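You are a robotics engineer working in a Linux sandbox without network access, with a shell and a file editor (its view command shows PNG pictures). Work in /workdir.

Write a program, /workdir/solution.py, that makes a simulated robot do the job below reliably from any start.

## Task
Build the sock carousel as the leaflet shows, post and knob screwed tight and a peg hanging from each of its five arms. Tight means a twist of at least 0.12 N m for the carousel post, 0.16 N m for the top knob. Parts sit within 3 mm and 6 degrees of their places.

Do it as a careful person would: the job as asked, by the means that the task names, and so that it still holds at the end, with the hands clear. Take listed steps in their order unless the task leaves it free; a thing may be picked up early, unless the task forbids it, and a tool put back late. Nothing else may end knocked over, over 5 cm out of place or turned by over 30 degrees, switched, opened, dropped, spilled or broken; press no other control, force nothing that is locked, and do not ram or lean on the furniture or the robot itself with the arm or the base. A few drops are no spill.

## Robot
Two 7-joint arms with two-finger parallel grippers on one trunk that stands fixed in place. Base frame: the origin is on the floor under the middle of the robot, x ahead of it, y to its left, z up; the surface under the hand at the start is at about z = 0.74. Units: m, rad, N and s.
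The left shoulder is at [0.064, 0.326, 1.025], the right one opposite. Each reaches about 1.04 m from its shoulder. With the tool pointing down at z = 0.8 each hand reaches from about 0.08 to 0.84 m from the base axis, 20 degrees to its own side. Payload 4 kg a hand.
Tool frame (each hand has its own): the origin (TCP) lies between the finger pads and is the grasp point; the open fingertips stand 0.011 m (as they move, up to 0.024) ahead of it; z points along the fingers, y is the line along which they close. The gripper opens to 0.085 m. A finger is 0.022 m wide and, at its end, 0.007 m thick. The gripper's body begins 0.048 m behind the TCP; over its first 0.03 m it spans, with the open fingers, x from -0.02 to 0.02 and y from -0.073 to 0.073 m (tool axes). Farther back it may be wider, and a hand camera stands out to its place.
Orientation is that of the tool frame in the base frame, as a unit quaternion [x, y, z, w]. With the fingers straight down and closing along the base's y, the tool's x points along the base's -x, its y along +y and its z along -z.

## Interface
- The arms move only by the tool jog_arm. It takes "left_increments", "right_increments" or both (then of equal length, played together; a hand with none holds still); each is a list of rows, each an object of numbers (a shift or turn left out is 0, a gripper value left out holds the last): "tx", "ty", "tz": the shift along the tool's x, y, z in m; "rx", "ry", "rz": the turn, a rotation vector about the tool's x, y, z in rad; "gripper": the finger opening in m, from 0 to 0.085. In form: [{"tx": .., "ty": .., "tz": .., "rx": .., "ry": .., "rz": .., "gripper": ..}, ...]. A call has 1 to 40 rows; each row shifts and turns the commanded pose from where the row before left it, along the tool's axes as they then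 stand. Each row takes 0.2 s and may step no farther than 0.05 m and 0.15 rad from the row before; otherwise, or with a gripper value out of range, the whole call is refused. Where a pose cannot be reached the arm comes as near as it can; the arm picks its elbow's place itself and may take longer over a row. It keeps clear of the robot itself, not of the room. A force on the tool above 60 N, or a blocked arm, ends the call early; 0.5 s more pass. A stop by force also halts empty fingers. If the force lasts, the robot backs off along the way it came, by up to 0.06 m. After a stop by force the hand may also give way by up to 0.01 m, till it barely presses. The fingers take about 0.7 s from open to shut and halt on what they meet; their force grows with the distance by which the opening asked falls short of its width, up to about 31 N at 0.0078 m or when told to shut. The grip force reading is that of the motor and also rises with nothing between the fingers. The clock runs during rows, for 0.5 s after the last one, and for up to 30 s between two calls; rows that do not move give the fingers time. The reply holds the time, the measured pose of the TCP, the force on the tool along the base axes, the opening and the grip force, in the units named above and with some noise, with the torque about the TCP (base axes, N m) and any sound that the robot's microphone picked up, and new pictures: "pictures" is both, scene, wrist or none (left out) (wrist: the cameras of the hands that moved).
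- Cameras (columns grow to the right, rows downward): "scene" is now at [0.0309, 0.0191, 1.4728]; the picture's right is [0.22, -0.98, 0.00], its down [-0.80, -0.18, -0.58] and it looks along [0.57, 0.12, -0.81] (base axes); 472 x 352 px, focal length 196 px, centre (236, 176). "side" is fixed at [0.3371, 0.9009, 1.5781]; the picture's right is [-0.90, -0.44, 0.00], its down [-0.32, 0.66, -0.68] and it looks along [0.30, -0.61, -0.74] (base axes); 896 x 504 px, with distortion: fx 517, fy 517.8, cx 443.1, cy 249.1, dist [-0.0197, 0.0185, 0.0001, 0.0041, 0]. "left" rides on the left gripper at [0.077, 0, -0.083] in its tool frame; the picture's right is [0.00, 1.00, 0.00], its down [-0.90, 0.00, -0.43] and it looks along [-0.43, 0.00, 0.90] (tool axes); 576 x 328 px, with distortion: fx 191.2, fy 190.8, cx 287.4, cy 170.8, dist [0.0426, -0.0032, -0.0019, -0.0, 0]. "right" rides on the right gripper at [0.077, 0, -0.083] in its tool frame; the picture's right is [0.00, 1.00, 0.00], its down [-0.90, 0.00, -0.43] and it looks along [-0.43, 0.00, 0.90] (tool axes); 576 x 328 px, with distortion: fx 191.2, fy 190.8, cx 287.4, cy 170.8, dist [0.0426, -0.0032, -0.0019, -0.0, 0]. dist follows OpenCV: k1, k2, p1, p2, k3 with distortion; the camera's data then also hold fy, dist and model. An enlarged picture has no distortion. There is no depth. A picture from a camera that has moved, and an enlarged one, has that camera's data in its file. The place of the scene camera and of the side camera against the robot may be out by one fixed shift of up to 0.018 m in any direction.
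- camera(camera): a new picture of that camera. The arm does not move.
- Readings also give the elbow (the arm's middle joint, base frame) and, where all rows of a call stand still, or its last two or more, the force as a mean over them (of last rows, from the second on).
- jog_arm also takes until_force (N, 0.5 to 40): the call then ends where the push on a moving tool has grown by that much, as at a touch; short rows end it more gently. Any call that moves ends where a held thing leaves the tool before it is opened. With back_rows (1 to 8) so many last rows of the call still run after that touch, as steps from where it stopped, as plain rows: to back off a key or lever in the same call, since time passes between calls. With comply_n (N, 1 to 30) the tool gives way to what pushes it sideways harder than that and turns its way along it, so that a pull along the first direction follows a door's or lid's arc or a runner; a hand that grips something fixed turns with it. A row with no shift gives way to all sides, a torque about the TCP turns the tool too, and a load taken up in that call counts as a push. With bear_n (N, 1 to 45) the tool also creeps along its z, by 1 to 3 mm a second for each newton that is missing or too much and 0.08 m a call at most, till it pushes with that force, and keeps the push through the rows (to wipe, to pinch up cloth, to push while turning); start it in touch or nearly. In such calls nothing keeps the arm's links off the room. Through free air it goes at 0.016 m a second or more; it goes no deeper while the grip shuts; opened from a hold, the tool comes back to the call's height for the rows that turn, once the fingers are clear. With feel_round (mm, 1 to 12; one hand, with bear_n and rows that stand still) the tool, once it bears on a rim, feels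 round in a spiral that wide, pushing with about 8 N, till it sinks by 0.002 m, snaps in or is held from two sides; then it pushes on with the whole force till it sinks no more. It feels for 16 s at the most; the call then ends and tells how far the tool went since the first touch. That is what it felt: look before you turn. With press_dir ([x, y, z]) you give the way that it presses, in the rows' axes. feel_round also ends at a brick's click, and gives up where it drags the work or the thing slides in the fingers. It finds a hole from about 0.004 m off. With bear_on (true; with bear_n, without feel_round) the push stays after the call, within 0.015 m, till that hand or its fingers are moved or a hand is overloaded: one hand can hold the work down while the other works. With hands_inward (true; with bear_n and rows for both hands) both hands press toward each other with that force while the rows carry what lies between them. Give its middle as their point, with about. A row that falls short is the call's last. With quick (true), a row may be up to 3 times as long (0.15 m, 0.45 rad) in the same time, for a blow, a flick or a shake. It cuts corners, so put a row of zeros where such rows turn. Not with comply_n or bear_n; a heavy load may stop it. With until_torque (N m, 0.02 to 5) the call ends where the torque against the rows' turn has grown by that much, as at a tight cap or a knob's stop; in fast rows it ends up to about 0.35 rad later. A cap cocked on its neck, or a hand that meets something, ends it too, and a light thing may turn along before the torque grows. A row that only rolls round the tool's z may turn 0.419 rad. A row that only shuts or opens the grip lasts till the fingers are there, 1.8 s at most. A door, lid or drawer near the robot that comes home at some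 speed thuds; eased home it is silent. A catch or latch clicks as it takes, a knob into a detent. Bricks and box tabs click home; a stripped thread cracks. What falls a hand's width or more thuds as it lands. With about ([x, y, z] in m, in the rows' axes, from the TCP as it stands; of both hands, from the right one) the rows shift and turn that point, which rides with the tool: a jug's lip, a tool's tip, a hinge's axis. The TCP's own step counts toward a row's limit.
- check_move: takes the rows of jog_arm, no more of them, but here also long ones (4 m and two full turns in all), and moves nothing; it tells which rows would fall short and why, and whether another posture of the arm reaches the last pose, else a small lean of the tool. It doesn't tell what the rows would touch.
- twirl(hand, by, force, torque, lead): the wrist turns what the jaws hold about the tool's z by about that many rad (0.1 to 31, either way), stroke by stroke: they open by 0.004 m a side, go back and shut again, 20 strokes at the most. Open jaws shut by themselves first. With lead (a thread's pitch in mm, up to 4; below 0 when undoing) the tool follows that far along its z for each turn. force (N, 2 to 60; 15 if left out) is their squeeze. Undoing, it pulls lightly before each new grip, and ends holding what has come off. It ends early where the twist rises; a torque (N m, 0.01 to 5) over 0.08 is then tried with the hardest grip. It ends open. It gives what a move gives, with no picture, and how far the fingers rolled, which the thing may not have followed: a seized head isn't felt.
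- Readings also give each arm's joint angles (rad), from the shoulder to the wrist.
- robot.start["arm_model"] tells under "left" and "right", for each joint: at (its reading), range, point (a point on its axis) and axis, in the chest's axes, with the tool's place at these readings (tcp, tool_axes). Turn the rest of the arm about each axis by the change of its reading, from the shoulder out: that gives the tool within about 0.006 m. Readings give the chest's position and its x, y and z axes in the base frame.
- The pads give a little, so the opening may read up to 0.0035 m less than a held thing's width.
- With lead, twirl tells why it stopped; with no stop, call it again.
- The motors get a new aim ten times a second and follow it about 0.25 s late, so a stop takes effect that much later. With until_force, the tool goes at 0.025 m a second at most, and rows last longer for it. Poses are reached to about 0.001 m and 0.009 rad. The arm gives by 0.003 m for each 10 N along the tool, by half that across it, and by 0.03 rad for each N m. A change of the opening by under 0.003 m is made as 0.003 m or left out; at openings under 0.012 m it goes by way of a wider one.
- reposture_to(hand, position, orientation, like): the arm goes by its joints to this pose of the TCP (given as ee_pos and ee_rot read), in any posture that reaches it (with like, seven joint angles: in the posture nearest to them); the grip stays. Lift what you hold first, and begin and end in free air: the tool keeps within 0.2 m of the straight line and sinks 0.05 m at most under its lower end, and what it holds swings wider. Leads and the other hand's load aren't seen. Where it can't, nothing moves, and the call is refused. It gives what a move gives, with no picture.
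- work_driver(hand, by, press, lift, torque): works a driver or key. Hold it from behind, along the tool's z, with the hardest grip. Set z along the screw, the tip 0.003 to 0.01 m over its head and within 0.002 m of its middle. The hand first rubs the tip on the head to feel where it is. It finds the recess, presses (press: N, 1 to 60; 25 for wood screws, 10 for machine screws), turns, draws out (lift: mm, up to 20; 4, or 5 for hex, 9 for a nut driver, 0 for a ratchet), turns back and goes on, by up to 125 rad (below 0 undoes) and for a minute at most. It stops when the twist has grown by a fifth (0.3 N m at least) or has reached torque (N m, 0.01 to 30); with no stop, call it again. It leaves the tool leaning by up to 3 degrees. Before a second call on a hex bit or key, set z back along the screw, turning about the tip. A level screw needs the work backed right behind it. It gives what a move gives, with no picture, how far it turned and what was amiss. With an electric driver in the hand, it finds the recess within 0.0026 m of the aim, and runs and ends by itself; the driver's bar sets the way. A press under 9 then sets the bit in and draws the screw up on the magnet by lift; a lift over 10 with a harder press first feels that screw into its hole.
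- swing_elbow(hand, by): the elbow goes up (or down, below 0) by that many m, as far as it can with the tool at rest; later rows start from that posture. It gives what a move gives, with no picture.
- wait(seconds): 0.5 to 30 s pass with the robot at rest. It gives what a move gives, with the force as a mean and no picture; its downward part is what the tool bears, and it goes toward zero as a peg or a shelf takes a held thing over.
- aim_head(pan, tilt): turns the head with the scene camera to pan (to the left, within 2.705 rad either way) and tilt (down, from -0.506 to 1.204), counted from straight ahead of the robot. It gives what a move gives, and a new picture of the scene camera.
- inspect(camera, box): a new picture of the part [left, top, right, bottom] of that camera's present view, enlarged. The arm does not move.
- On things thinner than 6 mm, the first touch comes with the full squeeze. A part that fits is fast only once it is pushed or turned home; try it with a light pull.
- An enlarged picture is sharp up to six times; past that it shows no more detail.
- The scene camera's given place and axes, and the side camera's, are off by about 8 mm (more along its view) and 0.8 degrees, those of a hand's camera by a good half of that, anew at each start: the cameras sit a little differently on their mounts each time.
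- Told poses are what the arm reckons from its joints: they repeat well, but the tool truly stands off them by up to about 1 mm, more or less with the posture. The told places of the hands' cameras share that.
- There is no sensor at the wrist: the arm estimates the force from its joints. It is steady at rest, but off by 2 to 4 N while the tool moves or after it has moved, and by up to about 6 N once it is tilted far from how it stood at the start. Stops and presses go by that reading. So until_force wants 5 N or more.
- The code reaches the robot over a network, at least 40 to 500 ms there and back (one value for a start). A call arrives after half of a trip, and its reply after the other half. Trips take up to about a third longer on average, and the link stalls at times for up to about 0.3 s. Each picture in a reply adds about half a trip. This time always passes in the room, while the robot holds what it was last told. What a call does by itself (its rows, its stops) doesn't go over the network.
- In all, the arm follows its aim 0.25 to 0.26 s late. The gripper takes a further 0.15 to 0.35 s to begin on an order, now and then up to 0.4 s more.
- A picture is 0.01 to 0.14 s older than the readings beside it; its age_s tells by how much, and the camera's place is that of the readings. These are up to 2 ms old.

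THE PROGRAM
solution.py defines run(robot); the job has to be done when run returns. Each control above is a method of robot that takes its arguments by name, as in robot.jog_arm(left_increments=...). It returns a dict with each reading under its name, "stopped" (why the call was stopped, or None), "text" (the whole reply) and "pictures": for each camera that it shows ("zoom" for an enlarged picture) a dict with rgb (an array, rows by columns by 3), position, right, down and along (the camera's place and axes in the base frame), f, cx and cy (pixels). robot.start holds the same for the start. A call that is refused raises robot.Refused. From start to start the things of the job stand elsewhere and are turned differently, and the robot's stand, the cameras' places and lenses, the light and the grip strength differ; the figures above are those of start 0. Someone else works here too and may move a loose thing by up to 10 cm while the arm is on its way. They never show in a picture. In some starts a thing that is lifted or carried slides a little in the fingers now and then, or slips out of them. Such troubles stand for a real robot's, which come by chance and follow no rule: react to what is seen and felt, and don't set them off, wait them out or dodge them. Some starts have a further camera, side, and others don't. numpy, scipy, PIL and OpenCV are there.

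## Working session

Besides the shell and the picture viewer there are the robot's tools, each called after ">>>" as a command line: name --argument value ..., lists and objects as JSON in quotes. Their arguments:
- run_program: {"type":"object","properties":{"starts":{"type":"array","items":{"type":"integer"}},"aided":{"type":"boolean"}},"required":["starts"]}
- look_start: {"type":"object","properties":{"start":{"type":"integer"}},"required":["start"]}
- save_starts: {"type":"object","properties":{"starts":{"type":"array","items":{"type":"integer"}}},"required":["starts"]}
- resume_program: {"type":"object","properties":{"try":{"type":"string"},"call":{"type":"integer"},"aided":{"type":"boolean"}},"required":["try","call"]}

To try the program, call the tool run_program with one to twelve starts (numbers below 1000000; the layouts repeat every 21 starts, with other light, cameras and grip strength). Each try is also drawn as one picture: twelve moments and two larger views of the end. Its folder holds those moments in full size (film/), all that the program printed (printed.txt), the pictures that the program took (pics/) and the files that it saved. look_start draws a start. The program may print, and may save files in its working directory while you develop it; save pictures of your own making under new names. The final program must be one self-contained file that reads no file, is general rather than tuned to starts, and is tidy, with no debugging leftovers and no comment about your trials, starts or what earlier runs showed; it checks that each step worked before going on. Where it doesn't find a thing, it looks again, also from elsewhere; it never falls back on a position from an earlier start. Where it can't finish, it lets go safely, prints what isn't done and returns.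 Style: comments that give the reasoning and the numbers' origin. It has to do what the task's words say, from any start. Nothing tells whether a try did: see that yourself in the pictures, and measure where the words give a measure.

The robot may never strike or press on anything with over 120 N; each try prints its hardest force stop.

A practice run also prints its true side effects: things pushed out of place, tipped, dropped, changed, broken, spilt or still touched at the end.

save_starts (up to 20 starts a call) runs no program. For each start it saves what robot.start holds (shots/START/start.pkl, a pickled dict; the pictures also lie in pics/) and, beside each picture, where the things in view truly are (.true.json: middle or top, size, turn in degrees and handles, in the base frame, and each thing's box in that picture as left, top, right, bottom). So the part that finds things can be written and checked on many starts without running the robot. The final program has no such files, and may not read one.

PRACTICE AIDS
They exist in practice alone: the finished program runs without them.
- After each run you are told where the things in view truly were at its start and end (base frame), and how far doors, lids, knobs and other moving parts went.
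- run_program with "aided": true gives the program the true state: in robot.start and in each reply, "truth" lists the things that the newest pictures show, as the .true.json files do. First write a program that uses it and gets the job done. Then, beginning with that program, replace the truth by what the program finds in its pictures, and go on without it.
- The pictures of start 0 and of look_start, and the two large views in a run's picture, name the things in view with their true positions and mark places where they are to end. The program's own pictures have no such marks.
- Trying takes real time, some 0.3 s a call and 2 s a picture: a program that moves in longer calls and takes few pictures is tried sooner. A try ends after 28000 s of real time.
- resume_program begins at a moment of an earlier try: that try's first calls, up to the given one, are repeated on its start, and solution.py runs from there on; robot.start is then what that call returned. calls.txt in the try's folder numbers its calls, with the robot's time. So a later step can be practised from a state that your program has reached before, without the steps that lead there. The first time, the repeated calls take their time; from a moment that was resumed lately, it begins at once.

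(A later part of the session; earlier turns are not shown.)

```bash
cd /workdir && cat src/60_planning.py src/70_looking.py
```

```text
# ---------------------------------------------------------------- planning
# A move takes one thing in one grasp from where it lies to a seat. All grasps and seats are first
# ranked by what the arms can reach with ease; only the best are then checked against the obstacles.

ROOM = 30 * MM  # a gap that is as good as any wider one
LOOK_BACK, LIFT, RETREAT = 0.1, 0.08, 0.06  # before a grasp, after it, and after letting go
HOVER = 4 * MM  # above the first touch, for an arm and a camera that are good to about a millimetre each
# How the pads cover the pinched point, best first: how far their tips reach past it, and how far it lies from
# their middle line. A flat thing can be taken aslant only by the pads' lower corners.
HOLDS = [(overlap * MM, aside * MM) for overlap, aside in ((14, 0), (11, 0), (8, 0), (6, 0), (4.5, 0), (3, 0), (4.5, 7), (3, 7))]
LEAST_OVERLAP, MOST_ASIDE = HOLDS[-1]
MAX_TILT = np.radians(92)  # from the side at most, never from below
UPRIGHT_REACH = 0.645  # from the shoulder, with the tool pointing down over the knob and the elbow still bent
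REGRASP = 1.0  # the cost of laying a thing down and taking it again; a tilt of one radian costs 0.8

Move = namedtuple("Move", "hand thing grasp width opening way_out seat cost again")


class Seat:
    """Where a part is to go: its place on a host (or its rest on the table), and how deep it enters from above.

    thread is how much of that depth takes turning, for which the tool has to stand along the axis.
    """

    def __init__(self, host, place, depth=0.0, cost=0.0, rest=None, thread=0.0):
        self.host, self.place, self.depth, self.cost, self.rest, self.thread = host, place, depth, cost, rest, thread

    @property
    def pose(self):
        return self.host.pose @ self.place if self.host else self.place


@functools.cache
def grasps(kind):
    """Every pinch with every way in, 10 degrees apart: points, tool axes, widths and costs, in the part's frame."""
    found = []
    for pinch in kind.pinches:
        first = -UP if abs(pinch.across[2]) < 0.5 else np.array([1.0, 0, 0])
        first = unit(first - (first @ pinch.across) * pinch.across)
        for z in turn(np.outer(np.radians(np.arange(0, 360, 10)), pinch.across)) @ first:
            axes = np.column_stack([np.cross(pinch.across, z), pinch.across, z])
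            # The end that goes in first should point to the camera's side of the fingers.
            blind = (kind.nose - pinch.point) @ axes[:, 0] < -8 * MM
            found.append((pinch.point, axes, pinch.width, pinch.cost + 0.4 * blind))
    return [np.array(column) for column in zip(*found)]


def closes_level(R):
    """On the table the fingers have to close about along it, or one would have to get under the thing."""
    return np.abs(R[..., 2, 1]) < 0.45


def behind_camera(R):
    """The level direction away from the camera's side, in which a held part moves out of its view."""
    return -unit(np.cross(R[..., 1], -UP))


class Planner:
    def __init__(self, world, hands):
        self.world, self.hands = world, hands
        self.failed = []  # the hand and its pose at the pick, for each move that ended in a setback

    @staticmethod
    def gap(shape, pose, points):
        """The least distance of a shape from these points, up to ROOM."""
        local = pose.inv()(points)
        near = ((local > shape.hull.min(axis=0) - ROOM) & (local < shape.hull.max(axis=0) + ROOM)).all(axis=1)
        return shape.distance(local[near]).min(initial=ROOM)

    @staticmethod
    def bodies(pose, opening, load=None):
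        """The shapes that go with a tool pose, each with its own pose."""
        return [(gripper_shapes(round(opening / MM))[1], pose)] + ([(load.shape, pose @ load.pose)] if load else [])

    def height(self, pose, opening, load=None):
        return min(where(shape.hull)[:, 2].min() for shape, where in self.bodies(pose, opening, load)) - TABLE

    def clearance(self, pose, opening, points, load=None):
        return min(self.height(pose, opening, load),
                   *[self.gap(shape, where, points) for shape, where in self.bodies(pose, opening, load)])

    @staticmethod
    def forearm_clear(hand, joints, points):
        elbow, wrist = hand.chain.forward(joints)[1][[3, 5]]
        tall = points[points[:, 2] > min(elbow[2], wrist[2]) - 0.08]
        share = np.clip((tall - elbow) @ (wrist - elbow) / np.sum((wrist - elbow) ** 2), 0, 1)
        # The links are 46 mm in radius; the elbow's place is only roughly known beforehand.
        return (np.linalg.norm(elbow + np.outer(share, wrist - elbow) - tall, axis=1) > 0.075).all()

    def road_clear(self, hand, start, end, points, margin):
        """Whether the arm can go from posture to posture with all joints turning evenly."""
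        road = np.linspace(start, end, int(np.abs(np.subtract(end, start)).max() / 0.04) + 3)
        tools = [hand.chain.forward(joints)[0] for joints in road]
        ends = [(tool.p, self.clearance(tool, hand.opening, points, hand.load)) for tool in (tools[0], tools[-1])]
        # Things may have been moved since they were seen, so the road also stays above the tallest of them.
        floor = min(0.08, *[self.height(tool, hand.opening, hand.load) for tool in (tools[0], tools[-1])]) - 0.01
        for joints, tool in zip(road[1:], tools[1:]):
            needed = min(margin, *[0.6 * gap + 7 * margin * np.linalg.norm(tool.p - p) for p, gap in ends])
            if (self.height(tool, hand.opening, hand.load) < floor or not self.forearm_clear(hand, joints, points)
                    or self.clearance(tool, hand.opening, points, hand.load) < needed):
                return False
        return True

    def escapes(self, hand, pose):
        """Runs of stops that lead from a pose toward free air: away from the carousel or back, and then up."""
        def first_within_reach(poses):
            return next(([(p, tuple(q))] for p in poses for q in [hand.chain.solve(p)] if q is not None), [])

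        inward = unit((hand.chain.shoulder - pose.p) * [1, 1, 0])
        away = [pose.shifted(0.05 * unit((pose.p - foot.pose.p) * [1, 1, 0])) for foot in self.world.built[:1]]
        for step in [pose, backed(pose, 0.05), backed(pose, 0.12)] + away:
            first = [] if step is pose else first_within_reach([step])
            yield first
            # The carousel reaches up to 0.97; at full stretch the hand can rise only if it is drawn in as well.
            for top in (1.07, 1.14):
                yield first + first_within_reach(step.shifted(max(top - step.p[2], 0.03) * UP + pull * inward)
                                                 for pull in (0, 0.03, 0.06, 0.12))

    def road(self, hand, *run):
        """The stops on a free way to the first of these poses, in a posture from which the others can follow."""
        last = hand.chain.solve(*run)
        if last is None:
            raise Trouble(f"the {hand.name} arm cannot reach that far")
        start, goal = (hand.pose, tuple(hand.joints)), (run[0], tuple(last))
        home = (hand.home, tuple(hand.chain.solve(hand.home)))
        roads = [[start] + out + via + into[::-1] + [goal] for out, via, into in itertools.product(
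            self.escapes(hand, hand.pose), ([], [home]), self.escapes(hand, run[0]))]
        roads.sort(key=lambda road: (np.abs(np.diff([q for _, q in road], axis=0)).max(axis=1) + 0.5).sum())
        points = self.world.obstacles()
        clear = functools.cache(lambda a, b, margin: self.road_clear(hand, a, b, points, margin))
        for margin in (20 * MM, 8 * MM):
            for road in roads:
                if all(clear(a, b, margin) for (_, a), (_, b) in zip(road, road[1:])):
                    return [(pose, np.array(joints)) for pose, joints in road[1:]]
        raise Trouble(f"there is no free way for the {hand.name} arm")

    def way_out(self, thing):
        """The shifts that free a lying thing: straight up, or first out from under something."""
        points = self.world.obstacles([thing])
        # It may touch its neighbours as it lies, and a measured gap may be off by a millimetre or two.
        least = min(self.gap(thing.shape, thing.pose, points), 2 * MM) - 1.5 * MM
        lift = LIFT + max(thing.skin[:, 2].min() - TABLE, 0.05 * (thing.rest == "in the rack"))
        ways = [[lift * UP]] + [[6 * MM * UP, 6 * MM * UP + side, lift * UP + side] for far in (0.02, 0.04, 0.07, 0.1)
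                                for side in far * turn(np.outer(np.arange(12) * np.pi / 6, UP))[:, :, 0]]
        for way in ways:
            shifts = np.vstack([np.linspace(a, b, int(np.linalg.norm(b - a) / (6 * MM)) + 2)
                                for a, b in zip([0 * UP] + way, way)])
            if all(self.gap(thing.shape, thing.pose.shifted(shift), points) > least for shift in shifts):
                return way
        return None

    def opening_at(self, thing, grasp, width, way_out, margin):
        """How wide the fingers can be as they go in for this grasp; None if there is no room for it."""
        pose, others = thing.pose @ grasp, self.world.obstacles([thing])
        if self.height(pose, width) < 1.5 * MM or any(self.gap(*self.bodies(pose.shifted(shift), width)[0], others)
                                                      < margin for shift in [0 * UP, 0.3 * way_out[0], *way_out]):
            return None
        points = np.vstack([others, thing.skin])
        for spare in (22 * MM, 12 * MM, 8 * MM):
            opening = min(width + spare, 0.085)
            if self.height(pose, opening) > 1.5 * MM and all(
                    self.gap(*self.bodies(backed(pose, back), opening)[0], points) > margin + 0.08 * back
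                    for back in np.linspace(0, LOOK_BACK, 4)):
                return opening
        return None

    def fits_seat(self, seat, grasp, width, points):
        """Whether the hand can lower a part into its seat, open, and draw back."""
        pose = seat.pose @ grasp
        steps = [(pose, width), (pose.shifted((seat.depth + HOVER) * UP), width)] + [
            (backed(pose, back), width + 10 * MM) for back in np.linspace(0, RETREAT, 3)]
        # A spot on the table is of use only if the hand can come down to it past the carousel.
        shaft = [pose.shifted(height * UP) for height in np.arange(0.04, 0.21, 0.03)] if seat.rest else []
        return (all(self.clearance(where, opening, points) > 1.5 * MM for where, opening in steps)
                and all(self.clearance(where, width, points) > 12 * MM for where in shaft))

    def reach(self, kind, poses, allowed, run):
        """The cost, by hand, pose and grasp, of holding a part at these poses; infinite where it cannot be done.

        allowed sifts the tool's axes; run gives the places round each grasp that the tool has to reach.
        """
        points, axes, widths, _ = grasps(kind)
        R = np.array([pose.R @ axes for pose in poses])
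        tips = np.array([pose(points) for pose in poses]) + LEAST_OVERLAP * R[..., 2]
        p = tips - fingertip(widths)[:, None] * R[..., 2]
        tilt = np.arccos(np.clip(-R[..., 2, 2], -1, 1))
        free = allowed(R) & (tilt < MAX_TILT)
        corners = gripper_shapes(round(widths.min() / MM))[1].hull - fingertip(widths.min()) * UP
        lowest = tips[free][:, 2] + (R[free][:, 2] @ corners.T).min(axis=1)
        free[free] = lowest + MOST_ASIDE * np.abs(R[free][:, 2, 0]) > TABLE
        costs = np.full((len(self.hands),) + free.shape, np.inf)
        if free.any():
            places = np.stack(run(p[free], R[free]), axis=1)
            for cost, hand in zip(costs, self.hands):
                ease = hand.chain.ease(places, np.repeat(R[free][:, None], places.shape[1], axis=1))[0]
                cost[free] = ease + 0.8 * tilt[free] ** 2
        return costs

    def pick_costs(self, kind, poses, lift=LIFT * UP):
        return grasps(kind)[3] + self.reach(kind, poses, closes_level, lambda p, R: [p - LOOK_BACK * R[..., 2], p, p + lift])

    def seat_costs(self, kind, seats, picks):
        """As pick_costs, for the grasps that some pick offers; the seats are all of one sort."""
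        offered, sort = np.isfinite(picks).any(axis=(0, 1)), seats[0]

        def allowed(R):
            along_axis, exact = R[..., 2, 2] < -np.cos(0.03), grasps(kind)[3] < MAKESHIFT
            return offered & (along_axis if sort.thread else exact if sort.host else closes_level(R))

        def run(p, R):
            entry = p + (sort.depth + HOVER) * UP
            return [entry + 0.02 * (UP + behind_camera(R)), p - 5 * MM * UP, p - 0.5 * RETREAT * R[..., 2]]

        return self.reach(kind, [seat.pose for seat in seats], allowed, run) + [[seat.cost] for seat in seats]

    def best_move(self, thing, seats, way_out=None, margin=2.5 * MM):
        """The easiest move of a thing to one of these seats."""
        way_out = way_out or self.way_out(thing)
        if way_out is None:
            return None
        points, axes, widths, _ = grasps(thing.kind)
        picks = self.pick_costs(thing.kind, [thing.pose], way_out[-1])
        R = thing.pose.R @ axes
        for costs, hand in zip(picks, self.hands):
            # A hand that is already there, and turned the right way, is preferred.
            way = np.linalg.norm(thing.pose(points) - (LOOK_BACK + 0.012) * R[..., 2] - hand.pose.p, axis=1)
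            costs += 0.3 * np.minimum(way / 0.1, 1) + 0.1 * np.linalg.norm(R - hand.pose.R, axis=(1, 2))
            for pose in [pose for other, pose in self.failed if other is hand]:
                alike = np.linalg.norm(R - pose.R, axis=(1, 2)) < 0.45
                costs += 0.7 * alike * (np.linalg.norm(thing.pose(points) - pose.p, axis=1) < 0.04)
        ranks = picks + self.seat_costs(thing.kind, seats, picks)

        def grasp(g, overlap, aside):
            return Pose(points[g] + axes[g] @ [aside * np.sign(R[g, 2, 0]), 0, overlap - fingertip(widths[g])], axes[g])

        opening_at = functools.cache(lambda g, hold: self.opening_at(thing, grasp(g, *hold), widths[g], way_out, margin))
        others, best = self.world.obstacles([thing]), None
        for h, s, g in zip(*np.unravel_index(np.argsort(ranks, axis=None)[:2000], ranks.shape)):
            for hold in HOLDS:
                cost = ranks[h, s, g] + 0.5 * (LEAST_OVERLAP / hold[0]) ** 2 + 0.5 * hold[1] / MOST_ASIDE
                if np.isinf(cost) or best and cost > best.cost - 0.02:
                    break
                hand, held = self.hands[h], grasp(g, *hold)
                if opening_at(g, hold) and self.fits_seat(seats[s], held, widths[g], others):
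                    cost += 0.3 * (opening_at(g, hold) < widths[g] + 10 * MM)
                    postures = [hand.chain.solve(pose @ held) for pose in (thing.pose, seats[s].pose)]
                    if (not best or cost < best.cost) and all(
                            q is not None and self.forearm_clear(hand, q, others) for q in postures):
                        best = Move(hand, thing, held, widths[g], opening_at(g, hold), way_out, seats[s], cost,
                                    lambda seen: self.best_move(seen, seats, margin=margin))
                    break
        return best

    def free_seats(self, thing, rests):
        """Spots on the table with room round them, the handiest first: at each, the ways a thing can lie there."""
        tree = KDTree(np.vstack([self.world.obstacles([thing]), self.finished().skin])[:, :2])
        spots = np.array(list(itertools.product(np.arange(0.36, 0.67, 0.02), np.arange(-0.36, 0.37, 0.02))))
        # Both hands reach the middle of the table, and a tilted gripper needs about 0.1 m.
        merit = (3 * np.minimum(tree.query(spots)[0], 0.1) - 0.5 * np.linalg.norm(spots - [0.5, 0], axis=1)
                 - 0.15 * np.linalg.norm(spots - thing.middle[:2], axis=1))
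        while np.isfinite(merit.max()):
            spot = spots[merit.argmax()]
            merit[np.linalg.norm(spots - spot, axis=1) < 0.09] = -np.inf
            placed = [Thing.lying(thing.kind, rest, spot, yaw) for rest in rests for yaw in np.arange(12) * np.pi / 6]
            seats = [Seat(None, t.pose, rest=t.rest) for t in placed if tree.query(t.skin[::3, :2])[0].min() > ROOM]
            if seats:
                yield seats

    def move_from(self, thing, stop, seats, more=()):
        """The move to these seats that there would be if the thing lay at that stop, and more stood on the table."""
        later = copy.copy(self.world)
        later.forget(thing)
        later.built = later.built + list(more)
        return Planner(later, self.hands).best_move(Thing(thing.kind, stop.pose, stop.rest), seats)

    def regrasp(self, thing, seats):
        """The move that lays a thing down such that it can be seated from there, at once or after one more."""
        kind, moves = thing.kind, []
        for stops in itertools.islice(self.free_seats(thing, kind.stops), 12):
            picks = self.pick_costs(kind, [stop.pose for stop in stops])
            onward = (picks + self.seat_costs(kind, seats, picks).min(axis=1, keepdims=True)).min(axis=(0, 2))
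            further = (self.seat_costs(kind, stops, picks) + onward[:, None]).min(axis=1, keepdims=True)
            for stop, cost in zip(stops, np.minimum(onward, REGRASP + (picks + further).min(axis=(0, 2)))):
                stop.cost = REGRASP + cost
            move = self.best_move(thing, stops)
            # So far the onward move is only known to be within reach, not to be free.
            if move and (np.isinf(onward[stops.index(move.seat)]) or self.move_from(thing, move.seat, seats)):
                moves.append(move)
            if len(moves) == 2:
                break
        return min(moves, key=lambda move: move.cost, default=None)

    def upright_shift(self):
        """How the foot has to move for a hand to stand upright over the knob; at most 45 mm at a time."""
        foot = self.world.built[0].pose.p
        way = min(((hand.chain.shoulder - foot) * [1, 1, 0] for hand in self.hands), key=np.linalg.norm)
        return unit(way) * np.clip(np.linalg.norm(way) - UPRIGHT_REACH, 0, 0.045)

    def finished(self):
        return Thing(FINISHED, self.world.built[0].pose.shifted(self.upright_shift()))

    def stays_in_reach(self, thing, stop=None):
        """Whether a thing could still be lifted from its place, or from that stop, once the carousel stands."""
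        stop = stop or Seat(None, thing.pose, rest=thing.rest)
        return self.move_from(thing, stop, [stop], [self.finished()]) is not None

    def aside(self, thing):
        """The move that takes a thing out of the way."""
        rests = [rest for rest in thing.kind.stops if rest in USUAL_RESTS.get(thing.kind, ["upright"])]
        for stops in itertools.islice(self.free_seats(thing, rests), 12):
            move = self.best_move(thing, stops)
            if move and self.stays_in_reach(thing, move.seat):
                return move
        return None

    def outlook(self, hand, seat):
        """A pose near a seat from which the camera sees its mouth past the fingers and what they hold."""
        entry = (seat.pose @ hand.load.pose.inv()).shifted((seat.depth + HOVER) * UP)
        mouth = circle_marks(seat.pose(hand.load.kind.nose) + seat.depth * UP, 14 * MM)[0]
        points, back, side = self.world.obstacles(), behind_camera(entry.R), entry.R[:, 1]
        options = []
        for up, behind, aside in itertools.product((0.015, 0.03, 0.05), (0, 0.015, 0.03, 0.05), (0, 0.03, -0.03)):
            pose = entry.shifted(up * UP + behind * back + aside * side)
            eye = pose(hand.lens.p)
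            hidden = np.any([shape.hides(where.inv()(mouth), where.inv()(eye), 2 * MM) for shape, where in (
                (gripper_shapes(round(hand.opening / MM))[0], pose), (hand.load.shape, pose @ hand.load.pose))], axis=0)
            options.append((hidden.mean() + 3 * pose.gap(entry)[0], pose))
        for _, pose in sorted(options, key=lambda option: option[0]):
            if (self.clearance(pose, hand.opening, points, hand.load) > 12 * MM
                    and hand.chain.solve(pose, entry) is not None):
                return pose, entry
        raise Trouble(f"the {hand.name} hand cannot get over the seat")

# ---------------------------------------------------------------- moving about and looking

# Tool x, tool z and outward tilt of three views that overlap and cover one side of the table.
SURVEY = ((0.47, 1.12, 0.0), (0.55, 1.12, 0.25), (0.62, 1.14, 0.5))
SURVEY_SHIFTS = (0.0, -0.13, 0.1)  # sideways, for a second and a third look
# Views for calibration: the target's place in the tool frame, the tool's roll, and its tilt. Pure rolls
# at two distances give the tool's axis in the picture; the others give scale and turn about that axis.
CALIBRATION = [((0, 0, 0.19), -1.7, 0), ((0, 0, 0.085), -1.7, 0), ((0, 0, 0.085), 0, 0), ((0, 0, 0.085), 1.7, 0),
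               ((0, 0, 0.19), 1.7, 0), ((0, 0, 0.19), 0, 0), ((0.03, 0.07, 0.1), 0, 0), ((0.03, -0.07, 0.1), 0, 0),
               ((0.02, 0, 0.11), 0, 0.4), ((0.05, 0, 0.11), 0, -0.3)]


class Explorer:
    """Takes the hands about, and keeps the world up to date with their cameras."""

    def __init__(self, robot):
        self.robot, self.world = robot, World()
        self.hands = [Hand(robot, name) for name in ("left", "right")]
        self.planner = Planner(self.world, self.hands)

    def travel(self, hand, *run):
        for pose, joints in self.planner.road(hand, *run):
            hand.go(pose, joints)

    def park(self, hand):
        if hand.pose.gap(hand.home)[0] > 0.02:
            self.travel(hand, hand.home)

    def work_with(self, hand):
        for other in self.hands:
            if other is not hand:
                self.park(other)

    def look_at(self, point, radius, distance=0.2, roll=0.0):
        """A picture of what lies round a point, from above, with the hand that is nearest."""
        for hand in sorted(self.hands, key=lambda hand: np.linalg.norm(hand.pose.p - point)):
            outward = heading(point - hand.chain.shoulder)
            for tilt in (0, 0.2, 0.4, 0.6, -0.2):
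                R = tool_facing(outward + roll, tilt, outward)
                # 30 mm toward the camera's side lies the middle of what the fingers leave free.
                pose = Pose(point - R @ [0.03, 0, distance], R)
                if (hand.chain.solve(pose) is not None
                        and self.planner.clearance(pose, hand.opening, self.world.obstacles(), hand.load) > 0.02):
                    self.work_with(hand)
                    self.travel(hand, pose)
                    return hand.photo(point, radius)
        raise Trouble("neither hand can get a view")

    def survey_views(self, shift=0.0):
        views = []
        for hand in self.hands:
            self.work_with(hand)
            for x, z, tilt in SURVEY:
                self.travel(hand, Pose([x, (0.27 + shift) * hand.chain.side, z], tool_facing(0, tilt)))
                # The part of the picture that the fingers leave free.
                views.append(hand.zoom(np.tile(hand.frame_size, 2) * [0.195, 0, 0.805, 0.61]))
        return views

    def get_bearings(self):
        """Finds the leaflet and the foot, calibrates the cameras, and then finds all the rest."""
        for hand in self.hands:
            hand.go(hand.home, hand.chain.solve(hand.home))
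        views = []
        for shift in SURVEY_SHIFTS:
            views += self.survey_views(shift)
            self.world.take_stock(views, ("wood", "teal", "orange"))
            if self.world.stand and self.world.built:
                break
        for hand in reversed(self.hands):
            self.calibrate(hand)
        self.world = self.planner.world = World()
        self.world.take_stock(views)
        if not self.world.built:
            raise Trouble("the foot is not to be found")

    def find(self, kind, near=None):
        """The loose things of a kind. If none is known: looks where one was lost, then all over, twice."""
        if near is not None:
            self.world.observe(self.look_at(np.r_[near[:2], TABLE], 0.17))
        for shift in SURVEY_SHIFTS:
            if not self.world.lying(kind):
                self.world.take_stock(self.survey_views(shift))
                self.world.tumbled |= set() if self.world.lying(kind) else {kind}
        if not self.world.lying(kind):
            raise Trouble(f"no loose {kind.name} is to be found")
        return self.world.lying(kind)

    def calibration_poses(self, hand, target):
        outward, points = heading(target.middle - hand.chain.shoulder), self.world.obstacles()
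        poses = [Pose(target.middle - R @ place, R) for place, roll, tilt in CALIBRATION
                 for R in [tool_facing(outward + roll, tilt, outward)]]
        return [pose for pose in poses if hand.chain.solve(pose) is not None
                and self.planner.clearance(pose, hand.opening, points) > 0.02]

    def calibrate(self, hand):
        """Finds how a camera truly sits on its hand, from views of one small part from many sides."""
        self.work_with(hand)
        handy = hand.chain.shoulder * [1, 0.5, 1] + [0.45, 0, 0]
        targets = [(t, self.calibration_poses(hand, t)) for t in self.world.loose
                   if t.kind in (HUB, DISC, KNOB, PEG) and t.rest != "in the rack"]
        targets.sort(key=lambda entry: 0.15 * (entry[0].kind in (KNOB, PEG)) - 0.1 * len(entry[1]) - 0.3 * entry[0].score
                     + np.linalg.norm((entry[0].middle - handy)[:2]))
        for target, poses in targets[:3]:
            sightings, pose, misses = [], target.pose, np.zeros(0)
            for where in poses:
                self.travel(hand, where)
                doubt = 8 if len(sightings) > 2 else 20
                view = hand.photo(pose(target.shape.middle), target.shape.radius + doubt * MM)
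                seen = search(view, target.shape, pose, (doubt, doubt, 6, 1, 1, 8 * (target.kind in (HUB, PEG))))
                if seen.support > 0.45:
                    sightings.append((view.tool, view.camera.pose.inv()(seen.pose(target.shape.middle))))
                    hand.lens, middle, misses = fit_lens(hand.mount, sightings, target.middle)
                    pose = seen.pose.shifted(middle - seen.pose(target.shape.middle))
            if np.count_nonzero(misses < 1 * MM) >= 7:
                return
            hand.lens = hand.mount
        raise Trouble(f"the {hand.name} camera could not be calibrated")
```

```bash
cd /workdir && cat src/80_handling.py src/90_job.py
```

```text
# ---------------------------------------------------------------- handling

TOUCH = 7.0  # N; the force reading wanders by up to 4 N while the tool moves
SEATED = 3 * MM  # heights are known to about 1.5 mm each from the camera and from the arm
# Where to aim when a part does not go in. The narrowest mouth, the knob's, takes it from about 0.8 mm off,
# which rings of six round the seen place cover without a gap. At no offset, it is looked at afresh.
PECKS = [0 * UP] + [r * MM * about_z(np.radians(first + a))[:, 0] for r, first in (
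    (0, 0), (1.2, 0), (0, 0), (2.1, 30), (2.4, 0)) for a in ((0, 180, 60, 240, 120, 300) if r else (0,))]


class Handler(Explorer):
    """Picks things up and puts them in their seats, looking again before each contact."""

    attempt = None  # the move that is under way

    def approach(self, move):
        """Brings the hand before its thing and looks; gives the move as it has to be made now, if there is one."""
        for _ in range(4):
            hand, thing, self.attempt = move.hand, move.thing, move
            pose = thing.pose @ move.grasp
            self.work_with(hand)
            hand.set_fingers(move.opening)
            self.travel(hand, backed(pose, LOOK_BACK), pose, pose.shifted(move.way_out[-1]))
            self.world.observe(hand.photo(thing.middle, thing.shape.radius + 0.035))
            seen = [t for t in self.world.lying(thing.kind)
                    if t.score > 0.3 and np.linalg.norm(t.middle - thing.middle) < 0.04]
            if not seen:
                self.world.forget(thing)
                self.find(thing.kind, thing.middle)
                return None
            move = move.again(min(seen, key=lambda t: np.linalg.norm(t.middle - thing.middle)))
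            if not move:
                return None
            distance, angle = hand.pose.gap(backed(move.thing.pose @ move.grasp, LOOK_BACK))
            if move.hand is hand and distance < 0.04 and angle < 0.4:
                return move
        raise Trouble(f"the {thing.kind.name} looks different from every side")

    def pinch(self, hand, pose, width, opening):
        """Goes in along the fingers and shuts them; draws back again unless they hold something of that width."""
        if abs(hand.opening - opening) > 2 * MM:
            hand.set_fingers(opening)
        if hand.pose.gap(backed(pose, LOOK_BACK))[0] > 8 * MM or hand.pose.gap(pose)[1] > 0.1:
            hand.settle(backed(pose, LOOK_BACK))
        hand.settle(backed(pose, 0.03))
        stopped = hand.jog(pose, step=5 * MM, until_force=10)["stopped"]
        if not stopped or hand.pose.gap(pose)[0] < 2 * MM:
            hand.set_fingers(0)
        if not hand.grips(width):
            hand.set_fingers(opening)
            hand.jog(backed(hand.pose, LOOK_BACK))
            raise Trouble("the fingers did not get round the part")

    def pick(self, move):
        hand, thing = move.hand, move.thing
        pose = thing.pose @ move.grasp
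        self.pinch(hand, pose, move.width, move.opening)
        self.world.forget(thing)
        # The pads centre the thing between them; along them it stays where it lay.
        held = hand.pose.inv() @ thing.pose
        hand.load, hand.load_width = Thing(thing.kind, move.grasp.inv()), move.width
        hand.load.pose.p[::2] = held.p[::2]
        hand.origin = Seat(None, thing.pose.shifted(move.way_out[-1] * [1, 1, 0]), move.way_out[-1][2] - LIFT,
                           rest=thing.rest)
        hand.jog(*[pose.shifted(shift) for shift in move.way_out], step=0.012)
        hand.check_load()

    def measure_load(self, hand, close_up=None):
        """Finds how a part sits in the fingers: it may have slid or swung between them."""
        held, axes = hand.held, hand.pose.R
        view = hand.photo(held.middle, 0.8 * held.shape.radius + 8 * MM)
        firm = search(view, held.shape, held.pose, (1.5, 0.8, 1, 0.8, 1.5, 0.8), axes)
        slid = search(view, held.shape, held.pose, (9, 1, 9, 1, 16, 2), axes)
        seen = slid if slid.support > firm.support + 0.08 else firm
        if close_up:
            seen = fit([view, close_up], held.shape, seen.pose, (1, 0.6, 0.6, 0.6, 1, 0.6), axes, 1.5 * MM)
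        hand.load.pose = view.tool.inv() @ seen.pose

    def present(self, hand, seat):
        """Holds a part near its seat and finds both in one picture, so that the camera's errors cancel."""
        self.travel(hand, *self.planner.outlook(hand, seat))
        hand.check_load()
        nose, host = hand.load.kind.nose, seat.host
        view = hand.photo((seat.pose(nose) + seat.depth * UP + hand.held.pose(nose)) / 2, 0.04)
        self.measure_load(hand, view)
        view.held = [hand.held]
        seen = self.world.sight(view, host)
        if seen.support < 0.3:
            raise Trouble(f"the {host.kind.name} is not where it was")
        self.world.follow(host, seen.pose)

    def lower(self, hand, seat, offset=0 * UP):
        """Lowers the held part toward its seat until it touches; gives how far above the seat it stopped."""
        goal = (seat.pose @ Pose(offset)) @ hand.load.pose.inv()
        entry = goal.shifted((seat.depth + HOVER) * UP)
        if hand.pose.gap(entry)[0] > 8 * MM:
            hand.jog(entry.shifted(max(hand.pose.p[2] - entry.p[2], 0) * UP))
        hand.settle(entry)
        hand.jog(goal.shifted(-SEATED * UP), step=2 * MM, until_force=TOUCH)
        return hand.pose.p[2] - goal.p[2]

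    def push(self, hand):
        """Bears down on the held part, giving way sideways, for as long as it sinks; gives how far that was."""
        start, sunk = hand.pose.p[2], np.inf
        while sunk > 1.5 * MM and hand.grips(hand.load_width):
            before = hand.pose.p[2]
            hand.play([{"tz": 0.0}] * 8, bear_n=10, comply_n=4, press_dir=(-hand.pose.R[2]).tolist())
            sunk = before - hand.pose.p[2]
        # The arm is left aiming deeper than it stands, and would dive when the fingers open.
        hand.settle(hand.pose)
        return start - hand.pose.p[2]

    def insert(self, hand, seat):
        """Gets the held part into its seat, as far as that goes without turning."""
        for offset in PECKS:
            if not offset.any():
                self.present(hand, seat)
            above = self.lower(hand, seat, offset)
            hand.check_load()
            if seat.thread + SEATED / 2 < above < seat.depth - (SEATED if seat.depth > 0.02 else 0):
                # It may have caught the edge of the opening, or rub on its way down.
                above -= self.push(hand)
                hand.check_load()
            if above < min(seat.thread + SEATED, (seat.thread + seat.depth) / 2):
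                return
            hand.jog(hand.pose.shifted((seat.depth + HOVER + 2 * MM - above) * UP), step=4 * MM, until_force=20)
        raise Trouble(f"the {hand.load.kind.name} does not go into its seat")

    def release(self, hand):
        if hand.opening < hand.load_width + 5 * MM:
            hand.set_fingers(hand.load_width + 10 * MM)
        hand.load = None
        hand.jog(backed(hand.pose, RETREAT), step=0.01)

    def set_down(self, hand, seat):
        """Lays the held part on the table, to be taken again."""
        kind, entry = hand.load.kind, (seat.pose @ hand.load.pose.inv()).shifted((seat.depth + HOVER) * UP)
        self.travel(hand, entry.shifted(0.025 * UP), entry)
        hand.check_load()
        self.measure_load(hand)
        self.lower(hand, seat)
        hand.check_load()
        self.release(hand)
        self.world.loose.append(Thing(kind, seat.pose, seat.rest, 0.5))

    def carry(self, move):
        """Picks a thing up and, unless it is bound for the carousel, lays it down; gives the move that was made."""
        move = self.approach(move)
        if move:
            self.attempt = move
            self.pick(move)
            if not move.seat.host:
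                self.set_down(move.hand, move.seat)
        return move

    def empty(self, hand):
        """After a setback: lays back what the fingers still hold, or looks for what they have lost."""
        lost = hand.held
        if hand.grips(hand.load_width):
            hand.jog(hand.pose.shifted(0.02 * UP), step=5 * MM, until_force=20)
            self.set_down(hand, hand.origin)
            return
        hand.load = None
        hand.set_fingers(hand.load_width + 0.02)
        self.world.tumbled.add(lost.kind)
        self.robot.wait(seconds=3)
        self.world.observe(self.look_at(np.r_[lost.middle[:2], TABLE], 0.2))

# ---------------------------------------------------------------- the job

ORDER = [POST, HUB] + [ARM] * 5 + [DISC, KNOB] + [PEG] * 5  # as on the leaflet
PITCH = 1.25 * MM  # both threads are M8
TIGHT = 0.3  # N m; about twice what is asked, and less than the 0.5 at which the fingers slip
PEG_DROP = 9 * MM  # the fingers reach below a peg's head, so it is let go this far above the eye


class Builder(Handler):
    def seats(self, kind):
        """The free seats for a kind of part; a round one may go on any way round."""
        mounted = self.world.mounted

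        def round_seats(host, x, z, depth, thread=0.0):
            return [Seat(host, Pose([x, 0, z * MM], about_z(a)), depth * MM, thread=thread * MM)
                    for a in np.arange(12) * np.pi / 6]

        if kind is POST:
            seats = round_seats(mounted(FOOT)[0], 0, 28.5, 13.5, 5)
        elif kind is ARM:
            seats = [Seat(mounted(HUB)[0], Pose(R=about_z(k * FIFTH)) @ Pose([SOCKET_RADIUS, 0, 25 * MM]), 18 * MM)
                     for k in range(5)]
        elif kind is PEG:
            seats = [seat for arm in mounted(ARM)
                     for seat in round_seats(arm, EYE_RADIUS, 12 + PEG_DROP / MM, 56 - PEG_DROP / MM)]
        else:
            seats = round_seats(mounted(POST)[0], 0, *{HUB: (125, 59), DISC: (162, 22), KNOB: (172, 12, 7)}[kind])
        return [seat for seat in seats if all(seat.pose.gap(t.pose)[0] > 0.015 for t in mounted(kind))]

    def plan(self, kind):
        """The next move: a part straight to its seat, or into a handier lie, or a neighbour out of its way."""
        things, seats = self.find(kind), self.seats(kind)
        for way in (self.planner.best_move, self.planner.regrasp):
            moves = list(filter(None, [way(thing, seats) for thing in things]))
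            if moves:
                return min(moves, key=lambda move: move.cost)
        for neighbour in self.parts_near(np.vstack([thing.skin for thing in things]), 0.06):
            move = neighbour not in things and self.planner.aside(neighbour)
            if move:
                return move
        raise Trouble(f"no {kind.name} can be taken as it lies")

    def parts_near(self, points, distance):
        """The loose parts within that distance of the points, the nearest first."""
        gaps = {t: t.distance(points).min() for t in self.world.loose if t.kind in ORDER}
        return sorted((t for t in gaps if gaps[t] < distance), key=gaps.get)

    def make_room(self):
        """Moves the parts that the growing carousel would shut in, and brings the foot within reach."""
        planner = self.planner
        for thing in self.parts_near(planner.finished().skin, 0.25):
            if thing.kind not in (POST, HUB) and thing in self.world.loose and not planner.stays_in_reach(thing):
                move = planner.aside(thing)
                if move:
                    self.carry(move)
        while np.linalg.norm(planner.upright_shift()) > 0.012:
            self.drag_foot(planner.upright_shift())

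    def drag_foot(self, shift):
        """The foot is too heavy to lift by its stud, but it slides."""
        foot = self.world.built[0]
        for thing in self.parts_near(foot.skin + shift, 5 * MM):
            move = self.planner.aside(thing)
            if not (move and self.carry(move)):
                raise Trouble(f"the {thing.kind.name} is in the foot's way")
        if self.unconfirmed([foot]):
            raise Trouble("the foot is not where it was")
        move = self.planner.best_move(foot, [Seat(None, foot.pose.shifted(shift))], [shift])
        if not move:
            raise Trouble("the foot is out of reach")
        hand, pose = move.hand, foot.pose @ move.grasp
        self.work_with(hand)
        self.travel(hand, backed(pose, LOOK_BACK), pose, pose.shifted(shift))
        self.pinch(hand, pose, move.width, move.opening)
        hand.jog(pose.shifted(shift), step=3 * MM, until_force=30)
        foot.pose = foot.pose.shifted((hand.pose.p - pose.p) * [1, 1, 0])
        hand.settle(hand.pose)
        hand.set_fingers(move.opening)
        hand.jog(backed(hand.pose, LOOK_BACK))
        if self.unconfirmed([foot]) or np.linalg.norm(self.planner.upright_shift()) > np.linalg.norm(shift) / 2 + 0.03:
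            raise Trouble("the foot has not followed the hand")

    def screw(self, hand, seat, grasp):
        """Turns the part that stands on its thread until it is tight, and ends with the fingers open."""
        start, rolled = hand.held.pose @ grasp, 0.0
        # If the part has slid in the fingers, the hand is not on its axis.
        hand.set_fingers(hand.load_width + 10 * MM)
        hand.load = None
        hand.settle(start)
        # Slipping fingers roll on without the thread, so a few more turns are allowed than it has.
        while rolled < 2 * np.pi * (seat.thread / PITCH + 4):
            reply = hand.read(self.robot.twirl(hand=hand.name, by=4 * np.pi, force=20, torque=TIGHT, lead=PITCH / MM))
            rolled += reply["fingers rolled"]
            if reply["stopped"] and "twist" not in reply["stopped"]:
                break
            # A rub may stop one call; only a tight thread stops a new one at once.
            if reply["stopped"] and reply["fingers rolled"] < 0.5:
                return rolled * PITCH / (2 * np.pi) > seat.thread / 2
            sunk = min(rolled * PITCH / (2 * np.pi), seat.thread)
            hand.settle(Pose(start.p - sunk * UP, hand.pose.R))
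        return False

    def unconfirmed(self, parts):
        """Looks at mounted parts from above, from up to three sides; gives those not seen in their places."""
        for roll in (0, 1.3, -1.3):
            if parts:
                middle = np.mean([t.middle for t in parts], axis=0)
                radius = max(np.linalg.norm(t.middle - middle) + t.shape.radius for t in parts) + 0.015
                view = self.look_at(middle, radius, 0.1 + radius, roll)
                parts = [t for t in parts if not self.world.confirm(view, t)]
        return parts

    def review(self, parts):
        """A part that is not seen in its place, and turns up on the table, has to be mounted again."""
        for part in self.unconfirmed(parts):
            kind, world = part.kind, self.world
            world.tumbled.add(kind)
            world.built.remove(part)
            world.observe(self.look_at(np.r_[part.middle[:2], TABLE], 0.2))
            if len(world.lying(kind) + world.mounted(kind)) < ORDER.count(kind):
                print(f"The {kind.name} was felt to go home, but cannot be made out in the pictures.")
                world.built.append(part)

    def mount(self, kind):
        move = self.carry(self.plan(kind))
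        if not (move and move.seat.host):
            return
        hand, seat = move.hand, move.seat
        self.insert(hand, seat)
        part = Thing(kind, seat.pose.shifted(-PEG_DROP * UP * (kind is PEG)))
        self.world.built.append(part)
        if seat.thread and not self.screw(hand, seat, move.grasp):
            print(f"The {kind.name} may not be tight.")
        self.release(hand)
        # The knob fixes the arms, and after the last peg everything that shows is checked once more.
        self.review([part] + self.world.mounted(ARM) * (kind is KNOB) if self.to_do() else
                    [t for t in self.world.built if t.kind in (ARM, KNOB, PEG)])

    def to_do(self):
        return [kind for k, kind in enumerate(ORDER) if len(self.world.mounted(kind)) <= ORDER[:k].count(kind)]

    def persist(self, step):
        """Takes a step; after a setback, frees the hands and tries it again."""
        for tries_left in reversed(range(5)):
            try:
                for hand in self.hands:
                    if hand.load:
                        self.empty(hand)
                return step()
            except Trouble as trouble:
                print(f"Setback: {trouble}.")
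                if self.attempt:
                    self.planner.failed.append((self.attempt.hand, self.attempt.thing.pose @ self.attempt.grasp))
                    self.attempt = None
                if not tries_left:
                    raise

    def build(self):
        self.persist(self.get_bearings)
        self.persist(self.make_room)
        # Besides the moves to the seats, a part may need two to turn it and one to free it.
        for _ in range(4 * len(ORDER)):
            if self.to_do():
                self.persist(lambda: self.mount(self.to_do()[0]))

    def withdraw(self):
        for hand in self.hands:
            for step in [self.empty] * bool(hand.load) + [self.park]:
                try:
                    step(hand)
                except Trouble as trouble:
                    print(f"Setback: {trouble}.")


def run(robot):
    builder = Builder(robot)
    try:
        builder.build()
    except Trouble:
        print("Giving up.")
    builder.withdraw()
    left = builder.to_do()
    print(f"Not mounted: {', '.join(kind.name for kind in left)}." if left else "The carousel is built.")
```

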